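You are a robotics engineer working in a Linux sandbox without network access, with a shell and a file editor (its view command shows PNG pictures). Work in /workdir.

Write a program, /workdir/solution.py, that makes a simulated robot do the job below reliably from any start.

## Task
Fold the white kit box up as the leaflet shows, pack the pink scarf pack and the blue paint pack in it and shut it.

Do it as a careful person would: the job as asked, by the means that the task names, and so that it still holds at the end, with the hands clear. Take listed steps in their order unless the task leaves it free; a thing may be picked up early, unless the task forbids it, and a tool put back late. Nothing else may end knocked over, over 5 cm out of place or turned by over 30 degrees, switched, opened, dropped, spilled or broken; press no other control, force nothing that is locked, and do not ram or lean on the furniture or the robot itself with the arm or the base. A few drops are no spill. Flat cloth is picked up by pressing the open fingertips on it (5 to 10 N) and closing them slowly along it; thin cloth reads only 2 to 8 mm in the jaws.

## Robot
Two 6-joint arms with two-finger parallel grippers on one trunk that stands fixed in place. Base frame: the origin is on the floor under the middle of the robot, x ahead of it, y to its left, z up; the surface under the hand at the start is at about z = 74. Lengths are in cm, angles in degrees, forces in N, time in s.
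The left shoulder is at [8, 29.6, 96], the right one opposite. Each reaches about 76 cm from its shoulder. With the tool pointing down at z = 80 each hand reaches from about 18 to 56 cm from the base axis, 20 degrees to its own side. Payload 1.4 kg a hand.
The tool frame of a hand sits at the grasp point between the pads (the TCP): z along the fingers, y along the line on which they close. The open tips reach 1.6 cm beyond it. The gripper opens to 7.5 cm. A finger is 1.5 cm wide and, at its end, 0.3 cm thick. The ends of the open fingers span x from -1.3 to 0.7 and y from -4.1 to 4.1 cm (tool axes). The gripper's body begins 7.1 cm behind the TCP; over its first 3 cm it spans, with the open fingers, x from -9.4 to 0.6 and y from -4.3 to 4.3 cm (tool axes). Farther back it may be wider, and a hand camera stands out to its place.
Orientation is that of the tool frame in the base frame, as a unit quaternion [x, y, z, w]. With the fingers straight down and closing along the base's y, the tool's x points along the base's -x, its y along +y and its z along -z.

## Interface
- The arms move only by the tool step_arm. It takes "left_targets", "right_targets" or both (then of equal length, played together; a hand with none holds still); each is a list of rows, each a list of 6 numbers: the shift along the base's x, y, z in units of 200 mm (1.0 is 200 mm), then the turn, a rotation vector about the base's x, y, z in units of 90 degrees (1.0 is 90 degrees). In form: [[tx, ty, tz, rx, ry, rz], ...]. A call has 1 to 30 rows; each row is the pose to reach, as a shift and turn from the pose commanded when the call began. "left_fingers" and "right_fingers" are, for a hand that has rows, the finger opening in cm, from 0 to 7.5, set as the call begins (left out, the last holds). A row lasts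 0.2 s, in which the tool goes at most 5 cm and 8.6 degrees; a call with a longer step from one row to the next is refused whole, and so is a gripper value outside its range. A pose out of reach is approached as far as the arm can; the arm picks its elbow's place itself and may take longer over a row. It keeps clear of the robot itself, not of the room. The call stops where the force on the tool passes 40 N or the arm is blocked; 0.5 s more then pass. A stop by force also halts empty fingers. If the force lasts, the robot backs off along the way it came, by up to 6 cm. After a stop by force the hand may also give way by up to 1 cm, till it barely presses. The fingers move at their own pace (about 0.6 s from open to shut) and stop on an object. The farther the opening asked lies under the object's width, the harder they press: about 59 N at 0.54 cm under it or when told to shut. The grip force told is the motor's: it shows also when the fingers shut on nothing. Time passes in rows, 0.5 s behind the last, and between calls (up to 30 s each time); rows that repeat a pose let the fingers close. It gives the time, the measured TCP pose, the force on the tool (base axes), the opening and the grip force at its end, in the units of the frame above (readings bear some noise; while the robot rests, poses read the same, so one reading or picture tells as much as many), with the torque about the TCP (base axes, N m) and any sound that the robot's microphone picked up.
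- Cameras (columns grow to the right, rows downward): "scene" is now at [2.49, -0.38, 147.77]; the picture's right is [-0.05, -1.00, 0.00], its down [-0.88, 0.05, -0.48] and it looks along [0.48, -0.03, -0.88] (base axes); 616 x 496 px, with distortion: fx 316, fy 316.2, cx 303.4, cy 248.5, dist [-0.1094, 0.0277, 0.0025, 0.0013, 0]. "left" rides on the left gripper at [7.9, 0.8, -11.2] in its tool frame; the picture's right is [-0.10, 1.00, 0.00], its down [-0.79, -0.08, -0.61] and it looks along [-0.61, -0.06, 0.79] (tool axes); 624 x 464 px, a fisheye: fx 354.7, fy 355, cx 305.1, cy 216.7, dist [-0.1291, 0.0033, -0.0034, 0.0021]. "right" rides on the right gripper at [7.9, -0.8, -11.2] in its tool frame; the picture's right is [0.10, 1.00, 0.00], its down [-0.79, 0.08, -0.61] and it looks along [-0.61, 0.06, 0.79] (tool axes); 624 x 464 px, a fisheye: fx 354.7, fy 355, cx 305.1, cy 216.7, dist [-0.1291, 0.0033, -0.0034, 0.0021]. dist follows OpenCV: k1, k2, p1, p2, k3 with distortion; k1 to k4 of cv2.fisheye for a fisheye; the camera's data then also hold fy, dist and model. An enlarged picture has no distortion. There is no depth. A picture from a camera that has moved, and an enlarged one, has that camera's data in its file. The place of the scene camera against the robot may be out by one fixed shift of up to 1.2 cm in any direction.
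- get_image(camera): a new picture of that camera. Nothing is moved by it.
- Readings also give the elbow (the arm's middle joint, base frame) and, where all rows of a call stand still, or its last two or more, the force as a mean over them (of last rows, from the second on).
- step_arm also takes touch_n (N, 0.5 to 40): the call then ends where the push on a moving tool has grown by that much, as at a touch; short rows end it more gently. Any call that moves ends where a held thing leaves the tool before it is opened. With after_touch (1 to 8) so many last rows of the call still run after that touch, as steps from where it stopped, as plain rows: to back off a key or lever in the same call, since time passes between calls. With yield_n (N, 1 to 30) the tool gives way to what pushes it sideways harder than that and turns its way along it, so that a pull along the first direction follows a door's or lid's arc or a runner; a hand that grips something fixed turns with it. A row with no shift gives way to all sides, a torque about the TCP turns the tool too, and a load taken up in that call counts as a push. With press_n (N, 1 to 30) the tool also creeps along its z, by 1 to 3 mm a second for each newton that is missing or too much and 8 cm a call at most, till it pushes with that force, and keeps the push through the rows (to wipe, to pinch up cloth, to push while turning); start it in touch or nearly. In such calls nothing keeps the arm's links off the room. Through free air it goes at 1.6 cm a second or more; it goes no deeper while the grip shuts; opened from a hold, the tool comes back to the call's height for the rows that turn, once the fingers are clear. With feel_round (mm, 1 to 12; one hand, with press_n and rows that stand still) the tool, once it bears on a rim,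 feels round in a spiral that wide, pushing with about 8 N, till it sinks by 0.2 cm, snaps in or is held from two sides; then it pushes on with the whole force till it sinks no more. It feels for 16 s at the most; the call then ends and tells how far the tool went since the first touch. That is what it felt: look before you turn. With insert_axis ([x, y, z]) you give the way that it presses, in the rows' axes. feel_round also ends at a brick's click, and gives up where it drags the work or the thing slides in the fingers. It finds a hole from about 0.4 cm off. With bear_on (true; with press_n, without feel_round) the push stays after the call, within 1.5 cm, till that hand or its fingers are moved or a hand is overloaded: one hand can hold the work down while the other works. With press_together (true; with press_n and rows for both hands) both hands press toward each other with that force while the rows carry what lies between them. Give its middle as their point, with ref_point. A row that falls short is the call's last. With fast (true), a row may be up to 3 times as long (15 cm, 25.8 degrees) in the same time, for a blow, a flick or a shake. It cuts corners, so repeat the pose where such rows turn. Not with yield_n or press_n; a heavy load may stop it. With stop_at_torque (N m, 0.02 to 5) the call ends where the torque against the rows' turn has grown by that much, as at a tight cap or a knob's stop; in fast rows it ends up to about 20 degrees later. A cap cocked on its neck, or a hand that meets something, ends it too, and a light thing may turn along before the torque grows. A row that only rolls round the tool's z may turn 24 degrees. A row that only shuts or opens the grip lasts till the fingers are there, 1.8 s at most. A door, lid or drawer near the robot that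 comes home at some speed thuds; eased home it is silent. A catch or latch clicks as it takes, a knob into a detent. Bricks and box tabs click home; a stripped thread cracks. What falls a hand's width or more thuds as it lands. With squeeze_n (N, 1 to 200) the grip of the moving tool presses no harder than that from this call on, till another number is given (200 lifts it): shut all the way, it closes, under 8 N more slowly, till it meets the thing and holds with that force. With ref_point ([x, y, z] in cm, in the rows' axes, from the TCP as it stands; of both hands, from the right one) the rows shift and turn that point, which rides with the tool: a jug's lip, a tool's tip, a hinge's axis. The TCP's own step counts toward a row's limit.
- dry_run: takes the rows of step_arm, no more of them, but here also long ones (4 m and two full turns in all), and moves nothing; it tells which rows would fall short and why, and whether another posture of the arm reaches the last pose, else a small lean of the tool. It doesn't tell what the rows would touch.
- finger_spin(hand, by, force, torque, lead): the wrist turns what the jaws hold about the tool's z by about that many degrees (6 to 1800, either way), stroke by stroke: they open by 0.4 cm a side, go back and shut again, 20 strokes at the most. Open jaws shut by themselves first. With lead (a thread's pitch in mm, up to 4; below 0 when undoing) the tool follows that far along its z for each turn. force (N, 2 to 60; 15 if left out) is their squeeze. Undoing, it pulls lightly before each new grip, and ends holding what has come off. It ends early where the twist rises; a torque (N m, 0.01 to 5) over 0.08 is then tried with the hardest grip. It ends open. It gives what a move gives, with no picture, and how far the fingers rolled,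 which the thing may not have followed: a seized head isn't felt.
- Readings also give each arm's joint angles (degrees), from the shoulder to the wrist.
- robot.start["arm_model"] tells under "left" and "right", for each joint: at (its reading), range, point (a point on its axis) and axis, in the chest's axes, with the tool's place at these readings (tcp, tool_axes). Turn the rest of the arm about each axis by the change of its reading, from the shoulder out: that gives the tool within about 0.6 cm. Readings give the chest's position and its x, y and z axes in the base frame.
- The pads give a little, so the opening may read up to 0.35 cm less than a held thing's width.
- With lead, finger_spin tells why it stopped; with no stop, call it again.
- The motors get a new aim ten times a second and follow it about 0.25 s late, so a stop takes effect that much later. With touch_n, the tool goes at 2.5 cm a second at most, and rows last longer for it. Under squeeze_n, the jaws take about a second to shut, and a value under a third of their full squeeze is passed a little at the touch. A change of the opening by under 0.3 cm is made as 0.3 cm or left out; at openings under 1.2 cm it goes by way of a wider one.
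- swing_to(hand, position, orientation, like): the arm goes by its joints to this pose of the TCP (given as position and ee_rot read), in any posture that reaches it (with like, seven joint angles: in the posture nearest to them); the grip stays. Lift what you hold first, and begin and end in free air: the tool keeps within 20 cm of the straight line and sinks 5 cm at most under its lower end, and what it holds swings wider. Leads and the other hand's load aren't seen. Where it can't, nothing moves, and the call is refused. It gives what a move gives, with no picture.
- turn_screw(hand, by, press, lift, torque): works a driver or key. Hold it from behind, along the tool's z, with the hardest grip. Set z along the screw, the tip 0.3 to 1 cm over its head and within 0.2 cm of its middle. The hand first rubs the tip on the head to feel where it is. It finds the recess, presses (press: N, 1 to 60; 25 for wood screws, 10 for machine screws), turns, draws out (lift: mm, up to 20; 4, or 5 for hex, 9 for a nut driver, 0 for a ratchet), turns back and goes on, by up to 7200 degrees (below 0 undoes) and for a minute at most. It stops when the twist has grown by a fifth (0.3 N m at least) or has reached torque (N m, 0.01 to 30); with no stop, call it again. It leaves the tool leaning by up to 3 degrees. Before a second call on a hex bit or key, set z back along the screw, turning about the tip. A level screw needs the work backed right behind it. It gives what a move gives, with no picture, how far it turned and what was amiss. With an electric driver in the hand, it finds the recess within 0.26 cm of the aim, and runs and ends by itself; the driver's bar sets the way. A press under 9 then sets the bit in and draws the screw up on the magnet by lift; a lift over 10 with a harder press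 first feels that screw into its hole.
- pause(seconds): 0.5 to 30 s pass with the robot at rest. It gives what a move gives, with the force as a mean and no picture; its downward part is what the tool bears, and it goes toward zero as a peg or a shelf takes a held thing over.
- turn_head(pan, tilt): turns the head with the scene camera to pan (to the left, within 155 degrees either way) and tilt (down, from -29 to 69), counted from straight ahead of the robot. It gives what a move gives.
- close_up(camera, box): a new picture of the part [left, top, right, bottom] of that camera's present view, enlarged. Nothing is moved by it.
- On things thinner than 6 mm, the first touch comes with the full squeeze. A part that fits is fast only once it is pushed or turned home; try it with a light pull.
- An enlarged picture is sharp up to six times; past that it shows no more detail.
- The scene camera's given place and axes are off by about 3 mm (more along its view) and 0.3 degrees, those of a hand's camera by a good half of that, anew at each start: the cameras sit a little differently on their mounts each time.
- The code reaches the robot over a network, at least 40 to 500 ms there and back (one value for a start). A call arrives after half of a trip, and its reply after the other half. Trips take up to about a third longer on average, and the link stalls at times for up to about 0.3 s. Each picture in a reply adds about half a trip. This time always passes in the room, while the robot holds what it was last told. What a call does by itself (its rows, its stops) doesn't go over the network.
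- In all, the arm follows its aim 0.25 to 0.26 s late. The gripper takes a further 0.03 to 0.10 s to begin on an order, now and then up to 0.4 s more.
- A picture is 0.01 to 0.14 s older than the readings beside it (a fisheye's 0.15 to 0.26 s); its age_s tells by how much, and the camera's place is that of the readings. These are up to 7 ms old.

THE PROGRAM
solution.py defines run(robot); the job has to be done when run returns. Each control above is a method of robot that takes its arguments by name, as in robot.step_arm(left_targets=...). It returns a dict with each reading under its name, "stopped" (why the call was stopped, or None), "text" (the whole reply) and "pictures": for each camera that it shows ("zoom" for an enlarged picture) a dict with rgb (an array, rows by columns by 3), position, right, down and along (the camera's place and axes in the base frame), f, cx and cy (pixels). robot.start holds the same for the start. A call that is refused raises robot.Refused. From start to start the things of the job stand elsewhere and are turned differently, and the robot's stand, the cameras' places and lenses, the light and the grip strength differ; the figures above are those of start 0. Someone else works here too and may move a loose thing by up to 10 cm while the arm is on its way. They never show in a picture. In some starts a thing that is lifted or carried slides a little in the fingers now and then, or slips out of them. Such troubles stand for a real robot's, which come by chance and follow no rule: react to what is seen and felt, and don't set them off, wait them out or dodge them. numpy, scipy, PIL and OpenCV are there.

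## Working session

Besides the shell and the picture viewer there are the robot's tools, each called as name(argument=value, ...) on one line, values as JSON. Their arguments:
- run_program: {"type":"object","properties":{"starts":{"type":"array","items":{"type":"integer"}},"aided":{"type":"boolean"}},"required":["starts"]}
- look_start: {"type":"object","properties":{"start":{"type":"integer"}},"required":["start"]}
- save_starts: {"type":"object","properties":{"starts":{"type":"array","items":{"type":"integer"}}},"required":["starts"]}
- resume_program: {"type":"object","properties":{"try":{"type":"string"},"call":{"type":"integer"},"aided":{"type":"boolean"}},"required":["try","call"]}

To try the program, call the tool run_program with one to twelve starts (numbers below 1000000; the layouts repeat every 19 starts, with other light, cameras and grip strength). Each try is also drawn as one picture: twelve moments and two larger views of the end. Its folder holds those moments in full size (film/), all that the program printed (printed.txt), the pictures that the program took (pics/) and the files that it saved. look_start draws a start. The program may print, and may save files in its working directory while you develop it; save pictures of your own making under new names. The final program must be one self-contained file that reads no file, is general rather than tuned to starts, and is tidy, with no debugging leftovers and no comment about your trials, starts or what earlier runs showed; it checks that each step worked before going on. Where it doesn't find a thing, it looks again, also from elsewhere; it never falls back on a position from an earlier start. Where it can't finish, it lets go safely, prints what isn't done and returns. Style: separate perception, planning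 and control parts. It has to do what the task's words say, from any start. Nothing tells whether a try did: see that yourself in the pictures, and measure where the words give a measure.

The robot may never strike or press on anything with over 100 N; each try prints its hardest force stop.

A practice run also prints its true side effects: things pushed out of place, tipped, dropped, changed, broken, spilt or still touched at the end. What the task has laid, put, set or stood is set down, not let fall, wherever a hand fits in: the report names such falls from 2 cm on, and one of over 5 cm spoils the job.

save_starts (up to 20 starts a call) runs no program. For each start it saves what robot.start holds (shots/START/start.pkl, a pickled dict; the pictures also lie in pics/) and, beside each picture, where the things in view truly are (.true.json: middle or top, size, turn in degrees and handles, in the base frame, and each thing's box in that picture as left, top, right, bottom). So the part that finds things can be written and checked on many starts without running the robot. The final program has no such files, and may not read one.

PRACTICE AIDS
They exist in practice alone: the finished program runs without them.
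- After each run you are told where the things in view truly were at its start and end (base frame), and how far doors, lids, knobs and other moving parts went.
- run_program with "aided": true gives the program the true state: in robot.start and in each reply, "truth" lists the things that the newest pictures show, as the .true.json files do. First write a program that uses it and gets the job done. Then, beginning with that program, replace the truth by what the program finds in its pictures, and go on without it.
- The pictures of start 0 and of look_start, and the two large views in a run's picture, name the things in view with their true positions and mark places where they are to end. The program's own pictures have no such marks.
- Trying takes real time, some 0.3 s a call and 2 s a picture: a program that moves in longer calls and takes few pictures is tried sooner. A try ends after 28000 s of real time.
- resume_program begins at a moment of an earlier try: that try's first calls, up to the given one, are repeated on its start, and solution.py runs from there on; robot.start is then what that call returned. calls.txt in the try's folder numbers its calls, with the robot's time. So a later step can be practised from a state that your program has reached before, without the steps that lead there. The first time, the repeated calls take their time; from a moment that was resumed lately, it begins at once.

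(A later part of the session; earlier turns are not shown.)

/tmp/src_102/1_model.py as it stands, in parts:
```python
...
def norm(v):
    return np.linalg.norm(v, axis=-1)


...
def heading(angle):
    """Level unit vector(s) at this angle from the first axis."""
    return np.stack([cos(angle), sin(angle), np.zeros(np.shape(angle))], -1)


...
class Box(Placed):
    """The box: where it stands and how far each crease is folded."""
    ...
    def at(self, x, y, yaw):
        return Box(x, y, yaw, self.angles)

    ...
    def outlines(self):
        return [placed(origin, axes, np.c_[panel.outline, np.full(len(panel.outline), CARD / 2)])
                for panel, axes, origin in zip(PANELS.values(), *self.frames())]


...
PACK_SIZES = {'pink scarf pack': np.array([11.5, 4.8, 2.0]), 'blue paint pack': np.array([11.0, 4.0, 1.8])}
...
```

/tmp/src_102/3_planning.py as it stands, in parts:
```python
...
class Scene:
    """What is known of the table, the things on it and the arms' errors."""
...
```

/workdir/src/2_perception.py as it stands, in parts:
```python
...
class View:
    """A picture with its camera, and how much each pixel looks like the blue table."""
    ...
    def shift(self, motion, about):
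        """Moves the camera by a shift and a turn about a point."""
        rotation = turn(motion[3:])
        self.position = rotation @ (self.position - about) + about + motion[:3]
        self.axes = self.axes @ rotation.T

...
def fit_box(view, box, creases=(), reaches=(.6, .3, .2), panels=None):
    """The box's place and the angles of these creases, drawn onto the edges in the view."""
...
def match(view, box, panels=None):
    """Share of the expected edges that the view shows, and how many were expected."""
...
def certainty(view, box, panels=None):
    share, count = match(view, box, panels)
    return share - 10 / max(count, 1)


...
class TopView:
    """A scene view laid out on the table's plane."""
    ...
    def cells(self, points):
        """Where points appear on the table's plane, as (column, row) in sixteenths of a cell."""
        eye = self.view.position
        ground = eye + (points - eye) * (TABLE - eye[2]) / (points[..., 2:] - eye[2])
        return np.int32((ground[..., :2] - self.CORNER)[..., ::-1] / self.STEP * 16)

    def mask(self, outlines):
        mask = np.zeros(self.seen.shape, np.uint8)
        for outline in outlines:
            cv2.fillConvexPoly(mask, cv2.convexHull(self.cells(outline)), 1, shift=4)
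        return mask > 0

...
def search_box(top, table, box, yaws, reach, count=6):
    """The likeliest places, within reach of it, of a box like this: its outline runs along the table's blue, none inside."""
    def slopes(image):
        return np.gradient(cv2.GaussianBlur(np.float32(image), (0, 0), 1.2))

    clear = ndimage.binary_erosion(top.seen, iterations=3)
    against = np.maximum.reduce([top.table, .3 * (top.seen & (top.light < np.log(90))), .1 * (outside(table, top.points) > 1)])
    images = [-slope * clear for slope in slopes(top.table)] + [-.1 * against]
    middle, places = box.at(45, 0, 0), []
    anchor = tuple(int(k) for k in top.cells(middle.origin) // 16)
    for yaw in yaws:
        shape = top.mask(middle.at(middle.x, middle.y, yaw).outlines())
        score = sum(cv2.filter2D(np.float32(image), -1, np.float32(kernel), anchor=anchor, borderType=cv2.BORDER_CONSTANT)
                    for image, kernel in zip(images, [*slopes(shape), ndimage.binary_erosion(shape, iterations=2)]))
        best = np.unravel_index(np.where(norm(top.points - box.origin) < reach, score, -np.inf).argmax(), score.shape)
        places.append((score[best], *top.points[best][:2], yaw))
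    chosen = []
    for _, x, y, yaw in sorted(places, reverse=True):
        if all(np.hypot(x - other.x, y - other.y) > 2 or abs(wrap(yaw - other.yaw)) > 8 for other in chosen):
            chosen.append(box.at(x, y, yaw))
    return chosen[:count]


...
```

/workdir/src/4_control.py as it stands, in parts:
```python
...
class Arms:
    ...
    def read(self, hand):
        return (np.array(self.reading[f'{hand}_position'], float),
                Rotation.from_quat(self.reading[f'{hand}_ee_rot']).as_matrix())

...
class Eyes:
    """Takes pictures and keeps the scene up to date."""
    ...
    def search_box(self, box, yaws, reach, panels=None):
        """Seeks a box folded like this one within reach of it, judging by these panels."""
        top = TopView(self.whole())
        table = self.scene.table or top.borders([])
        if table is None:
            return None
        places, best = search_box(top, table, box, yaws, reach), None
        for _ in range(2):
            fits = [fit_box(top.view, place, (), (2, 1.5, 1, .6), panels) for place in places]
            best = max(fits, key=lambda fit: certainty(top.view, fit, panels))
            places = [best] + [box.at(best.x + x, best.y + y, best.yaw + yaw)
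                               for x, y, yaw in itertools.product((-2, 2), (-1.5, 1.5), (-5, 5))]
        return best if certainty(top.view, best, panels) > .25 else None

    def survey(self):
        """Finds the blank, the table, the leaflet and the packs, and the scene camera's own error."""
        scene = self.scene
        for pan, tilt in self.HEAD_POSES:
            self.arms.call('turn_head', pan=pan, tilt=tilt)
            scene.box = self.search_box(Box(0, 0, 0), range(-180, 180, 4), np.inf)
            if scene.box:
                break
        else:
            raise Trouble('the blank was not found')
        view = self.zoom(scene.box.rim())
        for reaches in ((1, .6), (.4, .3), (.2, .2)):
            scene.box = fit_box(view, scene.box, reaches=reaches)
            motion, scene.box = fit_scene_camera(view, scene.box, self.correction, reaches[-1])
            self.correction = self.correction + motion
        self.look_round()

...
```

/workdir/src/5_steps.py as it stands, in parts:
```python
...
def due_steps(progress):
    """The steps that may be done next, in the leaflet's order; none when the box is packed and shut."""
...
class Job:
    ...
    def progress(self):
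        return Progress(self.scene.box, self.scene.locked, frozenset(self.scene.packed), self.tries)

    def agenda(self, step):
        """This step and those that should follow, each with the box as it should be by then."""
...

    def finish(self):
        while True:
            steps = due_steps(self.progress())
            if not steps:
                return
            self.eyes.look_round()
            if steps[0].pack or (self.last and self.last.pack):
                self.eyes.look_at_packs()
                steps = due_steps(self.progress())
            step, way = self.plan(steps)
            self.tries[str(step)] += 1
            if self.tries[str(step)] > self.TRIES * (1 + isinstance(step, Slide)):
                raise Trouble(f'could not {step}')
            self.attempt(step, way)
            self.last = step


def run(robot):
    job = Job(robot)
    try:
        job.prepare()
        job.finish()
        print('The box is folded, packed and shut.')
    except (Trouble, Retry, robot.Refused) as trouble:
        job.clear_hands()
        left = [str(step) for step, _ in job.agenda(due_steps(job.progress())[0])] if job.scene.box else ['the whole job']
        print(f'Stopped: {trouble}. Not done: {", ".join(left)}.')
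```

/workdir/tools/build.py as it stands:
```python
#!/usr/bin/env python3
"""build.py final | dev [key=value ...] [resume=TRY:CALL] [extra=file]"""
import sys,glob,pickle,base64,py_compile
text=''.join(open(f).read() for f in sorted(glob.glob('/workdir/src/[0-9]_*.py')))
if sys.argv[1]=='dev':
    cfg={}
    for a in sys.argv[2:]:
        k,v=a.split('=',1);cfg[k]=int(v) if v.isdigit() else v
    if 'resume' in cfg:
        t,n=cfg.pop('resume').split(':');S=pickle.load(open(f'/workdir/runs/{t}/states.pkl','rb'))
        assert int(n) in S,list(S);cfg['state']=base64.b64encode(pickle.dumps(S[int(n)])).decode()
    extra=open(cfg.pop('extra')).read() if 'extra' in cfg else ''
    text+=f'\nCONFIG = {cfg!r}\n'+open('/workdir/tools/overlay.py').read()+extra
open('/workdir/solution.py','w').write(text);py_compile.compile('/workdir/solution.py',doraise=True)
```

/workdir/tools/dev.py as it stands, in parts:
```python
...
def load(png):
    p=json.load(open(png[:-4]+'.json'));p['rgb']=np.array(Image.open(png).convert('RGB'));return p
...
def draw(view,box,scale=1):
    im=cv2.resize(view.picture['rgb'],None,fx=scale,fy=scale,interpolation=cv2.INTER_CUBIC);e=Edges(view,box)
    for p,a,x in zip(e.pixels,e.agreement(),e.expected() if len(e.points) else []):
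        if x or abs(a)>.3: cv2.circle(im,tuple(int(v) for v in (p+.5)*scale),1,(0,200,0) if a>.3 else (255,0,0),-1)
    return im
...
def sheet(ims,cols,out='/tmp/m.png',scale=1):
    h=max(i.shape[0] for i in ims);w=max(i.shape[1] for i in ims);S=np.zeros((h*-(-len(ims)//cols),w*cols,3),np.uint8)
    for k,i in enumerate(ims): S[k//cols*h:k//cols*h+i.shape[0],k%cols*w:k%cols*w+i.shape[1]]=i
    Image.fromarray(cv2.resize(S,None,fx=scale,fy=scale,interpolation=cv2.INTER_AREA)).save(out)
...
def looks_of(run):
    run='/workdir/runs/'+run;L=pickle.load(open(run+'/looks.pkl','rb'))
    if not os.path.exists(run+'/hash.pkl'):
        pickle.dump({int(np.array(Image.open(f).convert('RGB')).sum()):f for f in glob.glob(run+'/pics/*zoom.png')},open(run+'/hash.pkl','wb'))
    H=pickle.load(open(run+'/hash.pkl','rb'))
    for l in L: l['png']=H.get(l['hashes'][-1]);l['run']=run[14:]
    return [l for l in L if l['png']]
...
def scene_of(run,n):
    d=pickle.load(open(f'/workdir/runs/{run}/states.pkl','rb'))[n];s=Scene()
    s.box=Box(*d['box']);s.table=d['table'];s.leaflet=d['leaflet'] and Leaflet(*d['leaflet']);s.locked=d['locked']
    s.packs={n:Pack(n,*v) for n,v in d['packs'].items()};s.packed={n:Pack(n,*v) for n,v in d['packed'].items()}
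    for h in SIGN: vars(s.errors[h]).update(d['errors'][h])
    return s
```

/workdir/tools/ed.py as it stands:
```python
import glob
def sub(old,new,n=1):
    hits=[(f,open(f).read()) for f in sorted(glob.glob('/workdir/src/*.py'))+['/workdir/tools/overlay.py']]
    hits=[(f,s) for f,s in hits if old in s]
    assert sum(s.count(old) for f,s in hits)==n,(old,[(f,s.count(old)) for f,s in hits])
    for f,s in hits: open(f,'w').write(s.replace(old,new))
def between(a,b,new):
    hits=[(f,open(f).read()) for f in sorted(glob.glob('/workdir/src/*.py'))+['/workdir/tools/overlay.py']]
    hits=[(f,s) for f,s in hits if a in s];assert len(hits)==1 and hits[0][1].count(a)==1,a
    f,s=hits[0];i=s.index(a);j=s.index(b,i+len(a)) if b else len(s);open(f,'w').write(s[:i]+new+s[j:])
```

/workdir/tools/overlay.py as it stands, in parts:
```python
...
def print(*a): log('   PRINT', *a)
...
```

```bash
cd /workdir; ls runs/108_start145/pics | tail -24 | tr '\n' ' '; cat > /tmp/b.py <<'E'
exec(open('tools/dev.py').read())
s=scene_of('108_start145',883); print(vars(s.box))
fs=sorted(glob.glob('runs/108_start145/pics/9[23]*_scene.png'))[-4:]
ims=[]
for f in fs:
    v=View(load(f)); im=draw(v,s.box); ims.append(im)
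sheet(ims,2)
E
python3 /tmp/b.py; sed -n '/^class View/,/^def front_angles/p' src/2_perception.py
```

```text
902_scene.json 902_scene.png 904_zoom.json 904_zoom.png 923_zoom.json 923_zoom.png 924_scene.json 924_scene.png 926_zoom.json 926_zoom.png 931_zoom.json 931_zoom.png 932_scene.json 932_scene.png 933_zoom.json 933_zoom.png 935_scene.json 935_scene.png 936_zoom.json 936_zoom.png 938_scene.json 938_scene.png 939_zoom.json 939_zoom.png {'x': np.float64(53.87477815136022), 'y': np.float64(-11.253943198883718), 'yaw': np.float64(29.74359405822655), 'origin': array([ 53.87, -11.25,  74.  ]), 'axes': array([[ 0.87, -0.5 ,  0.  ],
       [ 0.5 ,  0.87,  0.  ],
       [ 0.  ,  0.  ,  1.  ]]), 'angles': {'base': 0.0, 'front wall': 90, 'wall top': 72.4, 'inner wall': 99.6, 'back wall': np.float64(-1.3548858704440194), 'lid': np.float64(2.7566798168896045), 'flap': np.float64(70.34065300548254), 'right side': np.float64(90.08546463275421), 'right front ear': 90, 'right back ear': np.float64(89.18150970674067), 'right wing': np.float64(91.2489160517595), 'left side': np.float64(90.55102303623896), 'left front ear': 90, 'left back ear': np.float64(88.46884553702832), 'left wing': np.float64(93.16189817507261)}}
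class View:
    """A picture with its camera, and how much each pixel looks like the blue table."""

    def __init__(self, picture, arms=None, white=None):
        self.picture, self.arms = picture, arms
        self.position = np.array(picture['position'], float)
        self.axes = np.array([picture['right'], picture['down'], picture['along']], float)
        rgb = cv2.GaussianBlur(np.float32(picture['rgb']), (0, 0), .7)
        self.white = card_colour(rgb) if white is None else white
        self.rgb = rgb / self.white
        self.brown = -blueness(cv2.GaussianBlur(self.rgb, (0, 0), .8))
        self.table = np.clip((-self.brown - .045) / .04, 0, 1)
        self.light = np.log(self.rgb[..., 0] + 15)

    def shift(self, motion, about):
        """Moves the camera by a shift and a turn about a point."""
        rotation = turn(motion[3:])
        self.position = rotation @ (self.position - about) + about + motion[:3]
        self.axes = self.axes @ rotation.T

    def project(self, points):
        return self.pixels((points - self.position) @ self.axes.T)

    def pixels(self, rays):
        picture = self.picture
        x, y = (rays[..., k] / np.maximum(rays[..., 2], 1e-3) for k in (0, 1))
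        square = x * x + y * y + 1e-12
        if picture.get('model') == 'fisheye':
            angle = np.arctan(np.sqrt(square))
            scale = angle * np.polyval([*picture['dist'][::-1], 1], angle ** 2) / np.sqrt(square)
            x, y = x * scale, y * scale
        elif picture.get('model') == 'radial':
            k1, k2, p1, p2, k3 = picture['dist']
            scale = np.polyval([k3, k2, k1, 1], square)
            x, y = (x * scale + 2 * p1 * x * y + p2 * (square + 2 * x * x),
                    y * scale + p1 * (square + 2 * y * y) + 2 * p2 * x * y)
        pixels = np.stack([x * picture['f'] + picture['cx'], y * picture.get('fy', picture['f']) + picture['cy']], -1)
        return np.where((square < 3)[..., None], pixels, -1e3)

    def sees(self, points, border=3):
        """Which points are in the picture and not behind the robot."""
        pixels = self.project(points)
        seen = ((pixels > border) & (pixels < np.array(self.table.shape[::-1]) - border)).all(-1)
        if self.arms is not None:
            rays = points - self.position
            ledge = self.position[0] + rays[..., 0] * (CHEST_Z + CHEST_HALF - self.position[2]) / rays[..., 2]
            seen &= (ledge > CHEST_FRONT + .5) | (points[..., 2] > CHEST_Z + CHEST_HALF)
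            centres, radii = self.arms[:, :3] - self.position, self.arms[:, 3]
            along = unit(rays) @ centres.T
            seen &= ~((dot(centres, centres) - along ** 2 < radii ** 2) & (along < norm(rays)[..., None])).any(-1)
        return seen


def sample(image, pixels):
    return ndimage.map_coordinates(image, [pixels[..., 1], pixels[..., 0]], order=1, cval=0)


def arm_shadow(hand, q):
    """Balls (x, y, z, radius) that cover what an arm can hide from the scene camera."""
    chain = forward(hand, q)
    upper = np.c_[np.linspace(chain.joints[0], chain.joints[2], 6), np.full(6, 6.5)]
    return np.r_[np.c_[cover(chain), COVER_RADII + .5], np.c_[balls(chain), BALL_RADII + 1], upper]


# ------------------------------------------------------------------------------ the box's edges

class Edges:
    """The rims of a box's panels as they should appear in a view, and what the picture shows there."""

    def __init__(self, view, box, panels=None):
        self.view = view
        axes, origins = box.frames()
        chosen = np.flatnonzero(np.isin(RIM_PANEL, panels)) if panels else np.arange(len(RIM))
        points = dot(axes[RIM_PANEL[chosen]], RIM[chosen, None]) + origins[RIM_PANEL[chosen]]
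        seen = view.sees(points, 8) & ~self.hidden(points, axes, origins)
        chosen, self.points = chosen[seen], points[seen]
        self.panel = RIM_PANEL[chosen]
        outward, normal = dot(axes[self.panel], RIM_OUTWARD[chosen, None]), axes[self.panel, :, 2]
        ray = unit(self.points - view.position)
        across = np.cross(np.cross(normal, outward), ray)
        self.weight = norm(across)
        self.across = unit(across) * np.where(dot(across, outward) < 0, -1, 1)[:, None]
        self.pixels = view.project(self.points)
        step = (view.project(self.points + .05 * self.across) - self.pixels) / .05
        self.scale, self.direction = norm(step), unit(step)
        self.half = CARD / 2 * abs(dot(normal, self.across)) * self.scale
        self.facing = dot(outward, ray) < 0
        self.cut = RIM_CUT[chosen]
        self.core = self.facing & self.cut & (self.half > .6)
        self.broad = dot(outward, self.across) > .15

    def hidden(self, points, axes, origins):
        hidden = np.zeros(len(points), bool)
        for planes, frame, origin in zip(PLANES, axes, origins):
            eye, ends = ((p - origin) @ frame - CARD / 2 * Z for p in (self.view.position, points))
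            behind = np.flatnonzero(ends[:, 2] * np.sign(eye[2]) < -.15)
            ends = ends[behind]
            hidden[behind] |= outside(planes, ends + (eye - ends) * (ends[:, 2] / (ends[:, 2] - eye[2]))[:, None]) < .15
        return hidden

    def probe(self, image, offsets, further):
        return sample(image, self.pixels[:, None] + (offsets + further[:, None])[..., None] * self.direction[:, None])

    def strength(self, offsets):
        """How clearly each rim shows at these offsets (pixels): as card against table, or by its brown core."""
        light, table, half = self.view.light, self.view.table, self.half
        face = np.where(self.facing, -half, half)
        step = self.probe(light, offsets, face - 1.3) - self.probe(light, offsets, face + 1.3)
        step = np.where(self.facing[:, None], (step + self.probe(light, offsets, half - 1.3)
                                               - self.probe(light, offsets, half + 1.3)), step)
        outline = step * self.probe(table, offsets, half + 3.5) * (1 - self.probe(table, offsets, face - 2.5))
        brown = self.view.brown
        beside = np.maximum(self.probe(brown, offsets, -half - 2.5), self.probe(brown, offsets, half + 2.5))
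        core = self.probe(brown, offsets, 0 * half) - np.maximum(beside, -.01)
        return np.where(self.core[:, None], np.maximum(core / .04, np.tanh(outline / .3) * .65), outline / .3)

    def expected(self):
        return self.core | (self.probe(self.view.table, np.zeros(1), self.half + 3.5)[:, 0] > .5)

    def agreement(self, slack=.08):
        """For each rim point, from -1 (the picture contradicts it) to 1 (it is seen)."""
        if not len(self.points):
            return np.zeros(0)
        found = np.clip(self.strength(np.outer(self.scale, np.linspace(-slack, slack, 5))).max(1), 0, 1)
        bare = self.probe(self.view.table, np.zeros(1), -self.half - 2.5 - slack * self.scale)[:, 0] * self.broad
        return self.weight * (found - np.maximum(.5 * self.expected(), bare) * (1 - found))

    def measure(self, reach):
        """Offsets (cm) of the rims that are found within reach, and which these are."""
        offsets = np.linspace(-reach, reach, 25)
        strength = self.strength(np.outer(self.scale, offsets)) if len(self.points) else np.zeros((0, 25))
        best = (strength * (1 - .3 * (offsets / reach) ** 2)).argmax(1)
        found = (strength.max(1) > .5) & (best > 0) & (best < 24)
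        peak = np.maximum(strength - .7 * strength[np.arange(len(best)), best, None], 0)
        peak *= abs(offsets - offsets[best, None]) < np.maximum(2 / self.scale[:, None], reach / 10)
        return (peak @ offsets / (peak.sum(1) + 1e-9))[found], found

    def motion_rows(self, about):
        """How each rim moves across itself for a shift (cm) and a turn (degrees) about a point."""
        return np.c_[self.across, np.radians(np.cross(self.points - about, self.across))]

    def crease_row(self, box, name):
        axes, origins = (part[NAMES.index(name)] for part in box.frames())
        hinge = axes @ np.r_[PANELS[name].hinge, CARD / 2] + origins
        row = self.motion_rows(hinge)[:, 3:] @ (axes @ heading(PANELS[name].away - 90))
        return row * np.isin(self.panel, carried_by(name))


def robust_step(rows, offsets, spread, reach, done):
    """Least-squares change that meets the offsets, held back by a prior on the change made so far."""
    change, prior = np.zeros(rows.shape[1]), np.diag(1 / np.square(spread))
    for width in reach * np.array([1, .5, .3, .3]):
        weights = 1 / (1 + ((offsets - rows @ change) / width) ** 2) ** 2 / .15 ** 2
        information = rows.T @ (rows * weights[:, None]) + prior
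        change = np.linalg.solve(information, rows.T @ (weights * offsets) - prior @ done)
    return change, information


def fit_box(view, box, creases=(), reaches=(.6, .3, .2), panels=None):
    """The box's place and the angles of these creases, drawn onto the edges in the view."""
    spread, done = np.r_[2, 2, 5, [4] * len(creases)], np.zeros(3 + len(creases))
    for reach in reaches:
        edges = Edges(view, box, panels)
        offsets, found = edges.measure(reach)
        rows = np.column_stack([edges.motion_rows(box.origin)[:, [0, 1, 5]]] + [edges.crease_row(box, n) for n in creases])
        change, _ = robust_step(rows[found], offsets, spread, reach, done)
        done += change
        box = box.at(box.x + change[0], box.y + change[1], box.yaw + change[2])
        box = box.folded({name: box[name] + step for name, step in zip(creases, change[3:])})
    return box


def fit_camera(view, box, about, spread, reaches):
    """Moves the view's camera till the box's edges match; returns that motion and how well it is known."""
    done, information = np.zeros(6), None
    for reach in reaches:
        edges = Edges(view, box)
        offsets, found = edges.measure(reach)
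        change, information = robust_step(-edges.motion_rows(about + done[:3])[found], offsets, spread, reach, done)
        view.shift(change, about + done[:3])
        done = np.r_[done[:3] + change[:3], turn_vector(turn(change[3:]) @ turn(done[3:]))]
    return done, information


def fit_scene_camera(view, box, done, reach):
    """Moves the scene camera and the blank together, till the blank has its true size and shape."""
    edges = Edges(view, box)
    offsets, found = edges.measure(reach)
    rows = np.c_[-edges.motion_rows(view.position), edges.motion_rows(box.origin)[:, [0, 1, 5]]]
    change, _ = robust_step(rows[found], offsets, [.01, .01, .8, .15, .15, .01, 9, 9, 9], reach, np.r_[done, 0, 0, 0])
    view.shift(change[:6], view.position)
    return change[:6], box.at(box.x + change[6], box.y + change[7], box.yaw + change[8])


def match(view, box, panels=None):
    """Share of the expected edges that the view shows, and how many were expected."""
    edges = Edges(view, box, panels)
    if not len(edges.points):
        return 0., 0
    agreement = edges.agreement(.15)
    telling = edges.expected() | (abs(agreement) > .3)
    return agreement[telling].sum() / (edges.weight[telling].sum() + 1e-9), int(telling.sum())


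def certainty(view, box, panels=None):
    share, count = match(view, box, panels)
    return share - 10 / max(count, 1)


def angles_of(name):
    return [{name: angle} for angle in range(-40 if name.endswith('ear') else 0, 125, 2)]


def front_angles(walls, curls):
```

View /tmp/m.png

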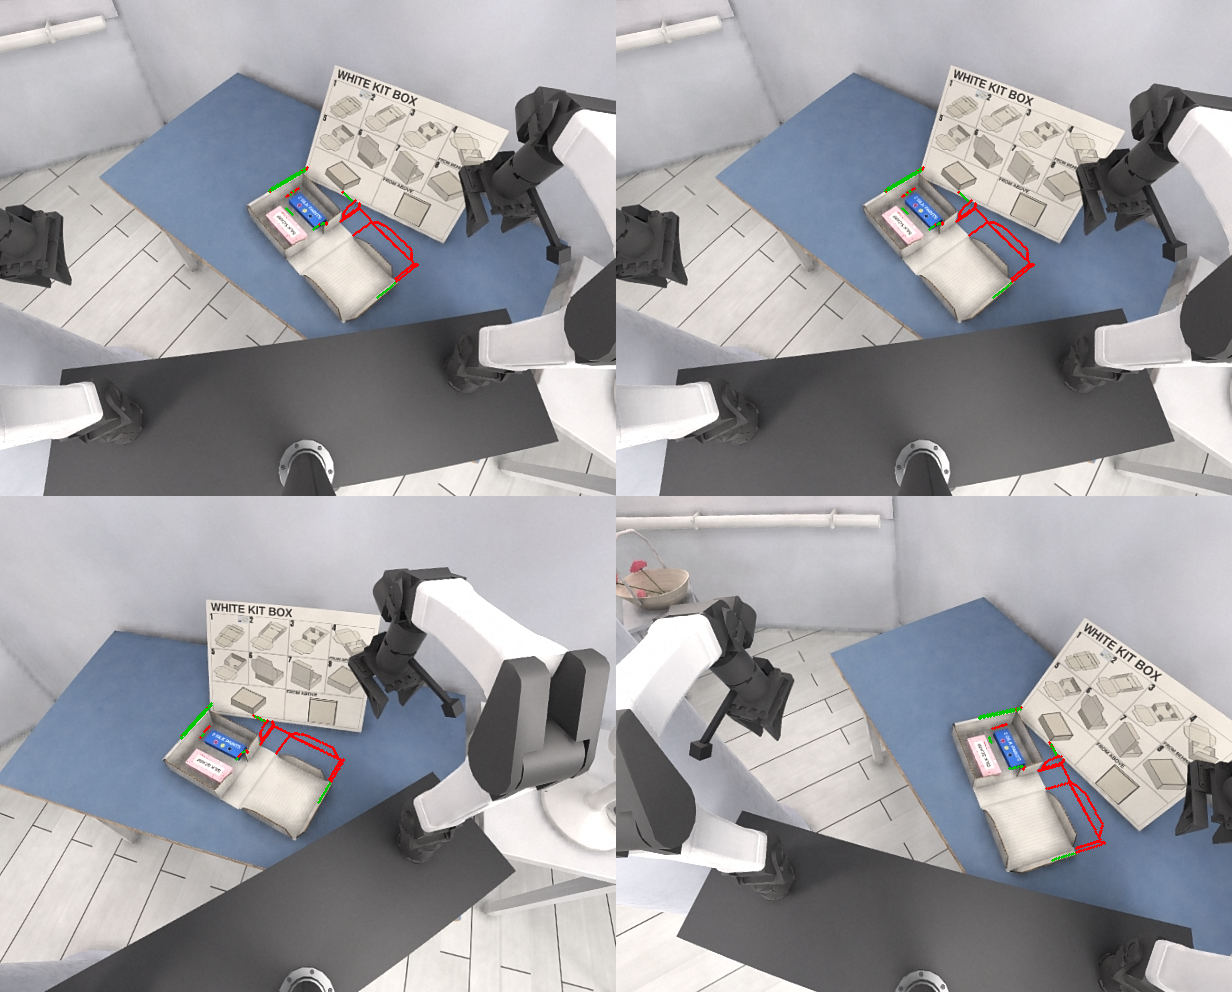

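```bash
cd /workdir; sed -n '/^class TopView/,/^def search_box/p' src/2_perception.py; cat > /tmp/b.py <<'E'
exec(open('tools/dev.py').read())
s=scene_of('108_start145',883); box=s.box
L=looks_of('108_start145')[-1]
for f in sorted(glob.glob('runs/108_start145/pics/9[23]*_scene.png'))[-3:]:
    v=View(load(f),L['arms'],L['white']); v.shift(L['correction'],v.position); top=TopView(v)
    t=fit_box(v,box.at(50,-5.3,30.5),(),(1,.6,.3)); print(f,'true',t.origin,t.yaw,match(v,t))
    for p in search_box(top,s.table,box,np.arange(box.yaw-60,box.yaw+61,4),18):
        q=fit_box(v,p,(),(2,1.5,1,.6)); print('  ',p.origin[:2],round(p.yaw),q.origin[:2],round(q.yaw),round(certainty(v,q),2))
E
python3 /tmp/b.py
```

```text
class TopView:
    """A scene view laid out on the table's plane."""
    STEP, CORNER = .5, np.array([0., -75.])

    def __init__(self, view):
        self.view = view
        self.points = np.dstack([np.moveaxis(np.mgrid[:200, :280], 0, -1) * self.STEP + self.CORNER,
                                 np.full((200, 280), TABLE)])
        self.seen, pixels = view.sees(self.points), view.project(self.points)
        self.table = sample(view.table, pixels) * self.seen
        self.light = sample(view.light, pixels)

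    def cells(self, points):
        """Where points appear on the table's plane, as (column, row) in sixteenths of a cell."""
        eye = self.view.position
        ground = eye + (points - eye) * (TABLE - eye[2]) / (points[..., 2:] - eye[2])
        return np.int32((ground[..., :2] - self.CORNER)[..., ::-1] / self.STEP * 16)

    def mask(self, outlines):
        mask = np.zeros(self.seen.shape, np.uint8)
        for outline in outlines:
            cv2.fillConvexPoly(mask, cv2.convexHull(self.cells(outline)), 1, shift=4)
        return mask > 0

    def borders(self, things):
        """Half planes of the table's borders, as far as they are seen beside these outlines."""
        labels, count = ndimage.label(ndimage.binary_opening(self.table > .6, iterations=2))
        areas = np.bincount(labels.ravel(), minlength=count + 1) * self.STEP ** 2
        points = self.points[(labels > 0) & (areas[labels] > 12)]
        if not len(points):
            return None
        hull = cv2.approxPolyDP(cv2.convexHull(np.float32(points[:, :2])), .8, True)[:, 0].astype(float)
        bare, normals, offsets = np.float32(self.seen & ~self.mask(things)) * (1 - self.table), [], []
        for a, b in zip(hull, np.roll(hull, -1, 0)):
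            outward = np.cross(np.r_[unit(b - a), 0], Z)
            line = np.linspace(np.r_[a, TABLE], np.r_[b, TABLE], int(norm(b - a)) + 1)
            inner, outer = (self.cells(line + side * outward) / 16 for side in (-1.2, 1.5))
            if (sample(self.table, inner) * sample(bare, outer)).sum() > 10:
                normals.append(outward[:2])
                offsets.append(outward[:2] @ a)
        return np.reshape(normals + [[1, 0]], (-1, 2)), np.array(offsets + [self.points[-1, -1, 0]])


def search_box(top, table, box, yaws, reach, count=6):
runs/108_start145/pics/932_scene.png true [49.89 -5.17 74.  ] 30.27423143759565 (np.float64(0.7376372907852329), 592)
   [50.  -5.5] 30 [49.89 -5.16] 30 0.72
   [ 62.5 -25. ] 50 [ 61.89 -25.44] 50 0.73
   [ 66.  -22.5] 46 [ 65.34 -21.32] 49 0.85
   [ 65.  -20.5] 58 [ 65.33 -21.32] 49 0.85
   [ 66.  -20.5] 70 [ 65.85 -19.55] 70 0.53
   [ 66.5 -21. ] 82 [ 65.92 -19.58] 70 0.53
runs/108_start145/pics/935_scene.png true [49.84 -5.22 74.  ] 30.284534465756153 (np.float64(0.7222845021573111), 600)
   [50.  -5.5] 30 [49.85 -5.21] 30 0.71
   [ 64.5 -22.5] 50 [ 65.19 -21.49] 49 0.85
   [ 67.  -23.5] 42 [ 65.18 -21.5 ] 49 0.85
   [ 65.  -20.5] 58 [ 65.19 -21.48] 49 0.86
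   [ 66.  -20.5] 70 [ 65.86 -19.57] 71 0.48
   [ 66.5 -21. ] 82 [ 65.83 -19.57] 71 0.48
runs/108_start145/pics/938_scene.png true [49.94 -5.11 74.  ] 30.323203334085658 (np.float64(0.701723697981262), 585)
   [50.  -5.5] 30 [49.95 -5.11] 30 0.68
   [ 63.  -24.5] 50 [ 62.81 -24.37] 50 0.93
   [ 65. -21.] 54 [ 65.4  -21.27] 49 0.86
   [ 67.  -23.5] 42 [ 65.4  -21.28] 49 0.86
   [ 65.5 -20.5] 66 [ 65.32 -19.37] 68 0.47
   [ 66.5 -21. ] 78 [ 65.7  -19.53] 68 0.54
```

```bash
cd /workdir; cat > /tmp/e.py <<'E'
exec(open('tools/ed.py').read())
sub("best = max(fits, key=lambda fit: certainty(top.view, fit, panels))", "best = max(fits, key=lambda fit: np.prod(match(top.view, fit, panels)))")
E
python3 /tmp/e.py; cat > /tmp/b.py <<'E'
exec(open('tools/dev.py').read())
import random
random.seed(1); rng=np.random.default_rng(0)
class A: pass
runs=[r[5:] for r in sorted(glob.glob('runs/10[378]*')) if os.path.exists(r+'/looks.pkl')]
bad=n=0
for run in runs:
    Ls=looks_of(run); S=pickle.load(open(f'runs/{run}/states.pkl','rb')); table=S[sorted(S)[1]]['table']
    for l in Ls[4::6]:
        k=int(os.path.basename(l['png'])[:3]); sc=[f for f in glob.glob(f'runs/{run}/pics/*_scene.png') if 0<int(os.path.basename(f).split('_')[0])-k<=2]
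        if not sc: continue
        v=View(load(sorted(sc)[0]),l['arms'],l['white']); v.shift(l['correction'],v.position)
        t=Box(*l['after']); d=10*heading(rng.uniform(0,360)); b=t.at(t.x+d[0],t.y+d[1],t.yaw+rng.uniform(-25,25))
        e=Eyes.__new__(Eyes); e.scene=Scene(); e.scene.table=table; e.whole=lambda: v
        f=e.search_box(b,np.arange(b.yaw-60,b.yaw+61,4),18); n+=1
        if f is None or norm(f.origin-t.origin)>1 or abs(f.yaw-t.yaw)>4: bad+=1; print(run,k,t.origin[:2],round(t.yaw),f and (f.origin[:2],round(f.yaw),match(v,f)),match(v,t))
print(bad,n)
E
time python3 /tmp/b.py
```

```text
107_start50 633 [ 28.03 -17.94] 72 (array([ 21.1 , -36.96]), 48, (np.float64(0.5779468900450676), 72)) (np.float64(0.7613575325164531), 270)
1 83
real	2m29.954s
user	2m24.415s
sys	0m4.691s
```

```bash
cd /workdir; cat > /tmp/e.py <<'E'
exec(open('tools/ed.py').read())
sub("""    middle, places = box.at(45, 0, 0), []
    anchor = tuple(int(k) for k in top.cells(middle.origin) // 16)
""","""    anchor, places = tuple(int(k) for k in top.cells(box.origin) // 16), []
""")
sub("top.mask(middle.at(middle.x, middle.y, yaw).outlines())","top.mask(box.at(box.x, box.y, yaw).outlines())")
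sub("self.search_box(Box(0, 0, 0), range","self.search_box(Box(45, 0, 0), range")
E
python3 /tmp/e.py; sed -i 's/Ls\[4::6\]/Ls[4::6]+Ls[-3:-1]/' /tmp/b.py; time python3 /tmp/b.py
```

```text
103_start40 900 [37.77  3.98] 73 (array([37.25,  3.96]), -17, (np.float64(0.8007751123352329), 476)) (np.float64(0.6040736991857898), 514)
1 105
real	3m24.143s
user	3m11.974s
sys	0m6.138s
```

```bash
cd /workdir; cat > /tmp/e.py <<'E'
exec(open('tools/ed.py').read())
sub("""        left = [str(step) for step, _ in job.agenda(due_steps(job.progress())[0])] if job.scene.box else ['the whole job']
        print(f'Stopped: {trouble}. Not done: {", ".join(left)}.')""",
"""        print(f'Stopped: {trouble}. Not done: {", ".join(job.undone())}.')""")
sub("""    def finish(self):
""", """    def undone(self):
        \"\"\"The parts of the job that are still open.\"\"\"
        box, packed = self.scene.box, self.scene.packed
        return (['folding the box up'] * (not self.scene.locked) + [f'packing the {name}' for name in PACK_SIZES if name not in packed]
                + ['shutting the box'] * (box is None or bool(due_steps(self.progress()))))

    def finish(self):
""")
E
python3 /tmp/e.py; python3 tools/build.py dev tail=100
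```

```text
(no output)
```

run_program(starts=[214,217,218,219,220,221,222,223,224,225], aided=true)

```text
start 214: the program ran to its end; ended at 1597 s after 740 calls; force stops 0; side effects: none; picture: runs/114_start214/film.png
truly, at the start (base frame, cm): white kit box middle [29.2, -6.3, 74.1], turned 153.0 degrees; pink scarf pack middle [47.8, 17.4, 75.0], turned -142.0 degrees; white kit box inside top [29.1, -6.4, 74.3], turned 153.0 degrees; blue paint pack middle [58.3, 6.4, 74.9], turned -163.0 degrees; white kit box back wall middle [24.3, -15.8, 74.1], turned to -0.0 degrees (shut 90.0, open 0.0); white kit box left side middle [39.2, -11.3, 74.1], turned to 0.0 degrees (shut 90.0, open 0.0); white kit box left back ear middle [34.3, -20.8, 74.1], turned to 0.0 degrees (shut 90.0, open 0.0); white kit box inner wall middle [36.6, 8.4, 74.1], turned to -0.0 degrees (shut 90.0, open 0.0); white kit box wall top middle [35.3, 5.9, 74.1], turned to -0.0 degrees (shut 90.0, open 0.0); white kit box right side middle [19.2, -1.2, 74.1], turned to 0.0 degrees (shut 90.0, open 0.0); white kit box right back ear middle [14.4, -10.7, 74.1], turned to 0.0 degrees (shut 90.0, open 0.0); white kit box lid middle [19.7, -24.9, 74.1], turned to 0.0 degrees (shut 90.0, open 0.0); white kit box front wall middle [34.0, 3.3, 74.1], turned to -0.0 degrees (shut 90.0, open 0.0); white kit box left lid wing middle [28.6, -29.8, 74.1], turned to 0.0 degrees (shut 90.0, open 0.0); white kit box left front ear middle [44.0, -1.7, 74.1], turned to -0.0 degrees (shut 90.0, open 0.0); white kit box right front ear middle [24.0, 8.4, 74.1], turned to -0.0 degrees (shut 90.0, open 0.0)
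truly, at the end (base frame, cm): white kit box middle [40.2, 5.2, 74.1], turned 161.0 degrees; white kit box inside top [40.1, 5.1, 74.3], turned 161.0 degrees; blue paint pack middle [39.5, 1.2, 75.2], turned 160.0 degrees; kit box leaflet middle [40.1, -41.6, 87.3], turned -125.0 degrees; white kit box right front ear middle [37.3, 14.5, 76.7], turned to 89.6 degrees (shut 90.0, open 0.0); white kit box wall top middle [42.7, 12.7, 79.3], turned to 82.4 degrees (shut 90.0, open 0.0); white kit box front wall middle [42.8, 13.0, 76.7], turned to 89.5 degrees (shut 90.0, open 0.0); white kit box inner wall middle [42.6, 12.3, 76.8], turned to 96.7 degrees (shut 90.0, open 0.0); white kit box lid flap middle [42.4, 11.9, 76.5], turned to 85.2 degrees (shut 90.0, open 0.0); white kit box right side middle [32.0, 8.0, 76.7], turned to 89.7 degrees (shut 90.0, open 0.0); white kit box right lid wing middle [32.2, 7.5, 76.9], turned to 88.0 degrees (shut 90.0, open 0.0); white kit box lid middle [39.9, 4.6, 78.9], turned to 94.6 degrees (shut 90.0, open 0.0); white kit box back wall middle [37.5, -2.6, 76.7], turned to 87.9 degrees (shut 90.0, open 0.0); white kit box right back ear middle [32.2, -0.3, 76.7], turned to 89.5 degrees (shut 90.0, open 0.0)
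truly, parts that move: white kit box back wall turns from 90 (shut) to 0 (open) degrees: -0 at the start, -1.1 to 90.5 on the way, 87.9 at the end; white kit box left side turns from 90 (shut) to 0 (open) degrees: 0 at the start, 0 to 141.7 on the way, 88.9 at the end; white kit box left back ear turns from 90 (shut) to 0 (open) degrees: 0 at the start, -18 to 146.1 on the way, 89.5 at the end; white kit box inner wall turns from 90 (shut) to 0 (open) degrees: -0 at the start, -0 to 110.9 on the way, 96.7 at the end; white kit box wall top turns from 90 (shut) to 0 (open) degrees: -0 at the start, -0.1 to 98.4 on the way, 82.4 at the end; white kit box right side turns from 90 (shut) to 0 (open) degrees: 0 at the start, 0 to 146.2 on the way, 89.7 at the end; white kit box right back ear turns from 90 (shut) to 0 (open) degrees: 0 at the start, -27.9 to 149 on the way, 89.5 at the end; white kit box lid turns from 90 (shut) to 0 (open) degrees: 0 at the start, -1.2 to 94.7 on the way, 94.6 at the end
2 IW=92/97 BW=98/88 L=78/95 F=74/85 RBE=86/90 LBE=86/90
   PRINT The box is folded, packed and shut.

start 217: the program ran to its end; ended at 1322 s after 742 calls; force stops 1, the hardest at 40 N; side effects: none; picture: runs/114_start217/film.png
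truly, at the start (base frame, cm): white kit box middle [32.1, 0.0, 74.1], turned 148.0 degrees; pink scarf pack middle [39.0, 31.5, 75.0], turned 95.0 degrees; white kit box inside top [32.0, -0.2, 74.3], turned 148.0 degrees; blue paint pack middle [49.5, 24.0, 74.9], turned -176.0 degrees; white kit box back wall middle [26.3, -9.1, 74.1], turned to -0.0 degrees (shut 90.0, open 0.0); white kit box right back ear middle [16.9, -3.1, 74.1], turned to 0.0 degrees (shut 90.0, open 0.0); white kit box right front ear middle [28.4, 15.0, 74.1], turned to -0.0 degrees (shut 90.0, open 0.0); white kit box right side middle [22.6, 6.0, 74.1], turned to 0.0 degrees (shut 90.0, open 0.0); white kit box left back ear middle [35.8, -15.0, 74.1], turned to 0.0 degrees (shut 90.0, open 0.0); white kit box inner wall middle [40.9, 13.9, 74.1], turned to -0.0 degrees (shut 90.0, open 0.0); white kit box lid middle [20.9, -17.7, 74.1], turned to -0.0 degrees (shut 90.0, open 0.0); white kit box left side middle [41.5, -6.0, 74.1], turned to -0.0 degrees (shut 90.0, open 0.0); white kit box wall top middle [39.4, 11.5, 74.1], turned to -0.0 degrees (shut 90.0, open 0.0); white kit box right lid wing middle [12.1, -12.5, 74.1], turned to 0.0 degrees (shut 90.0, open 0.0); white kit box front wall middle [37.8, 9.0, 74.1], turned to -0.0 degrees (shut 90.0, open 0.0); white kit box left lid wing middle [29.3, -23.4, 74.1], turned to 0.0 degrees (shut 90.0, open 0.0)
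truly, at the end (base frame, cm): white kit box middle [38.4, -4.0, 74.1], turned 170.0 degrees; blue paint pack middle [42.1, -3.8, 75.2], turned 81.0 degrees; white kit box back wall middle [36.9, -12.1, 76.7], turned to 87.7 degrees (shut 90.0, open 0.0); white kit box right back ear middle [31.2, -10.7, 76.7], turned to 89.7 degrees (shut 90.0, open 0.0); white kit box left back ear middle [42.7, -12.7, 76.7], turned to 89.7 degrees (shut 90.0, open 0.0); white kit box lid middle [38.2, -4.7, 78.9], turned to 94.8 degrees (shut 90.0, open 0.0); white kit box right front ear middle [34.1, 4.8, 76.7], turned to 89.6 degrees (shut 90.0, open 0.0); white kit box right lid wing middle [30.3, -3.0, 76.9], turned to 91.6 degrees (shut 90.0, open 0.0); white kit box wall top middle [39.8, 3.7, 79.3], turned to 83.4 degrees (shut 90.0, open 0.0); white kit box right side middle [29.8, -2.4, 76.7], turned to 89.7 degrees (shut 90.0, open 0.0); white kit box front wall middle [39.8, 4.1, 76.7], turned to 89.5 degrees (shut 90.0, open 0.0); white kit box left lid wing middle [46.3, -5.9, 76.9], turned to 92.5 degrees (shut 90.0, open 0.0); white kit box inner wall middle [39.7, 3.4, 76.8], turned to 95.7 degrees (shut 90.0, open 0.0); white kit box lid flap middle [39.6, 2.9, 76.5], turned to 85.0 degrees (shut 90.0, open 0.0); white kit box left side middle [46.9, -5.5, 76.7], turned to 89.7 degrees (shut 90.0, open 0.0)
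truly, parts that move: white kit box back wall turns from 90 (shut) to 0 (open) degrees: -0 at the start, -5.2 to 90.5 on the way, 87.7 at the end; white kit box right back ear turns from 90 (shut) to 0 (open) degrees: 0 at the start, -29.2 to 148.5 on the way, 89.7 at the end; white kit box right front ear turns from 90 (shut) to 0 (open) degrees: -0 at the start, -29.3 to 149.1 on the way, 89.6 at the end; white kit box right side turns from 90 (shut) to 0 (open) degrees: 0 at the start, 0 to 147.1 on the way, 89.7 at the end; white kit box left back ear turns from 90 (shut) to 0 (open) degrees: 0 at the start, -20.6 to 149.6 on the way, 89.7 at the end; white kit box inner wall turns from 90 (shut) to 0 (open) degrees: -0 at the start, -0 to 110.3 on the way, 95.7 at the end; white kit box lid turns from 90 (shut) to 0 (open) degrees: -0 at the start, -1.7 to 94.8 on the way, 94.8 at the end; white kit box left side turns from 90 (shut) to 0 (open) degrees: -0 at the start, -0 to 143.6 on the way, 89.7 at the end
2) err (0.0 -0.1 0.2) WT=90/83 BW=87/88 L=91/95 F=84/85
   PRINT The box is folded, packed and shut.

start 218: the program ran to its end; ended at 1465 s after 676 calls; force stops 0; side effects: none; picture: runs/114_start218/film.png
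truly, at the start (base frame, cm): white kit box middle [29.9, -9.0, 74.1], turned 126.0 degrees; pink scarf pack middle [54.0, -4.5, 75.0], turned -121.0 degrees; white kit box inside top [29.8, -9.1, 74.3], turned 126.0 degrees; blue paint pack middle [65.8, 5.1, 74.9], turned -11.0 degrees; white kit box left side middle [36.5, -18.1, 74.1], turned to -0.0 degrees (shut 90.0, open 0.0); white kit box right front ear middle [32.0, 6.4, 74.1], turned to -0.0 degrees (shut 90.0, open 0.0); white kit box left back ear middle [27.9, -24.4, 74.1], turned to 0.0 degrees (shut 90.0, open 0.0); white kit box left front ear middle [45.2, -11.7, 74.1], turned to -0.0 degrees (shut 90.0, open 0.0); white kit box back wall middle [21.2, -15.4, 74.1], turned to -0.0 degrees (shut 90.0, open 0.0); white kit box right side middle [23.3, 0.0, 74.1], turned to -0.0 degrees (shut 90.0, open 0.0); white kit box front wall middle [38.6, -2.7, 74.1], turned to -0.0 degrees (shut 90.0, open 0.0); white kit box wall top middle [40.9, -1.0, 74.1], turned to -0.0 degrees (shut 90.0, open 0.0); white kit box inner wall middle [43.2, 0.7, 74.1], turned to -0.0 degrees (shut 90.0, open 0.0); kit box leaflet middle [53.7, -37.6, 87.3], turned -139.0 degrees; white kit box left lid wing middle [18.8, -29.8, 74.1], turned to 0.0 degrees (shut 90.0, open 0.0); white kit box lid middle [13.0, -21.4, 74.1], turned to 0.0 degrees (shut 90.0, open 0.0)
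truly, at the end (base frame, cm): white kit box middle [45.6, -3.0, 74.1], turned 148.0 degrees; pink scarf pack middle [42.7, -0.8, 75.3], turned -123.0 degrees; white kit box inside top [45.5, -3.2, 74.3], turned 148.0 degrees; blue paint pack middle [48.9, -4.7, 75.2], turned -121.0 degrees; kit box leaflet middle [53.7, -37.6, 87.3], turned -139.0 degrees; white kit box back wall middle [41.3, -10.1, 76.7], turned to 87.7 degrees (shut 90.0, open 0.0); white kit box left back ear middle [46.4, -12.8, 76.7], turned to 89.5 degrees (shut 90.0, open 0.0); white kit box right back ear middle [36.5, -6.7, 76.7], turned to 89.5 degrees (shut 90.0, open 0.0); white kit box right front ear middle [44.8, 6.6, 76.7], turned to 89.6 degrees (shut 90.0, open 0.0); white kit box lid middle [45.2, -3.7, 78.9], turned to 94.7 degrees (shut 90.0, open 0.0); white kit box right side middle [38.2, 1.5, 76.7], turned to 89.7 degrees (shut 90.0, open 0.0); white kit box right lid wing middle [38.3, 0.8, 77.0], turned to 90.3 degrees (shut 90.0, open 0.0); white kit box left lid wing middle [52.3, -7.7, 77.0], turned to 90.1 degrees (shut 90.0, open 0.0); white kit box wall top middle [49.7, 3.6, 79.3], turned to 82.9 degrees (shut 90.0, open 0.0)
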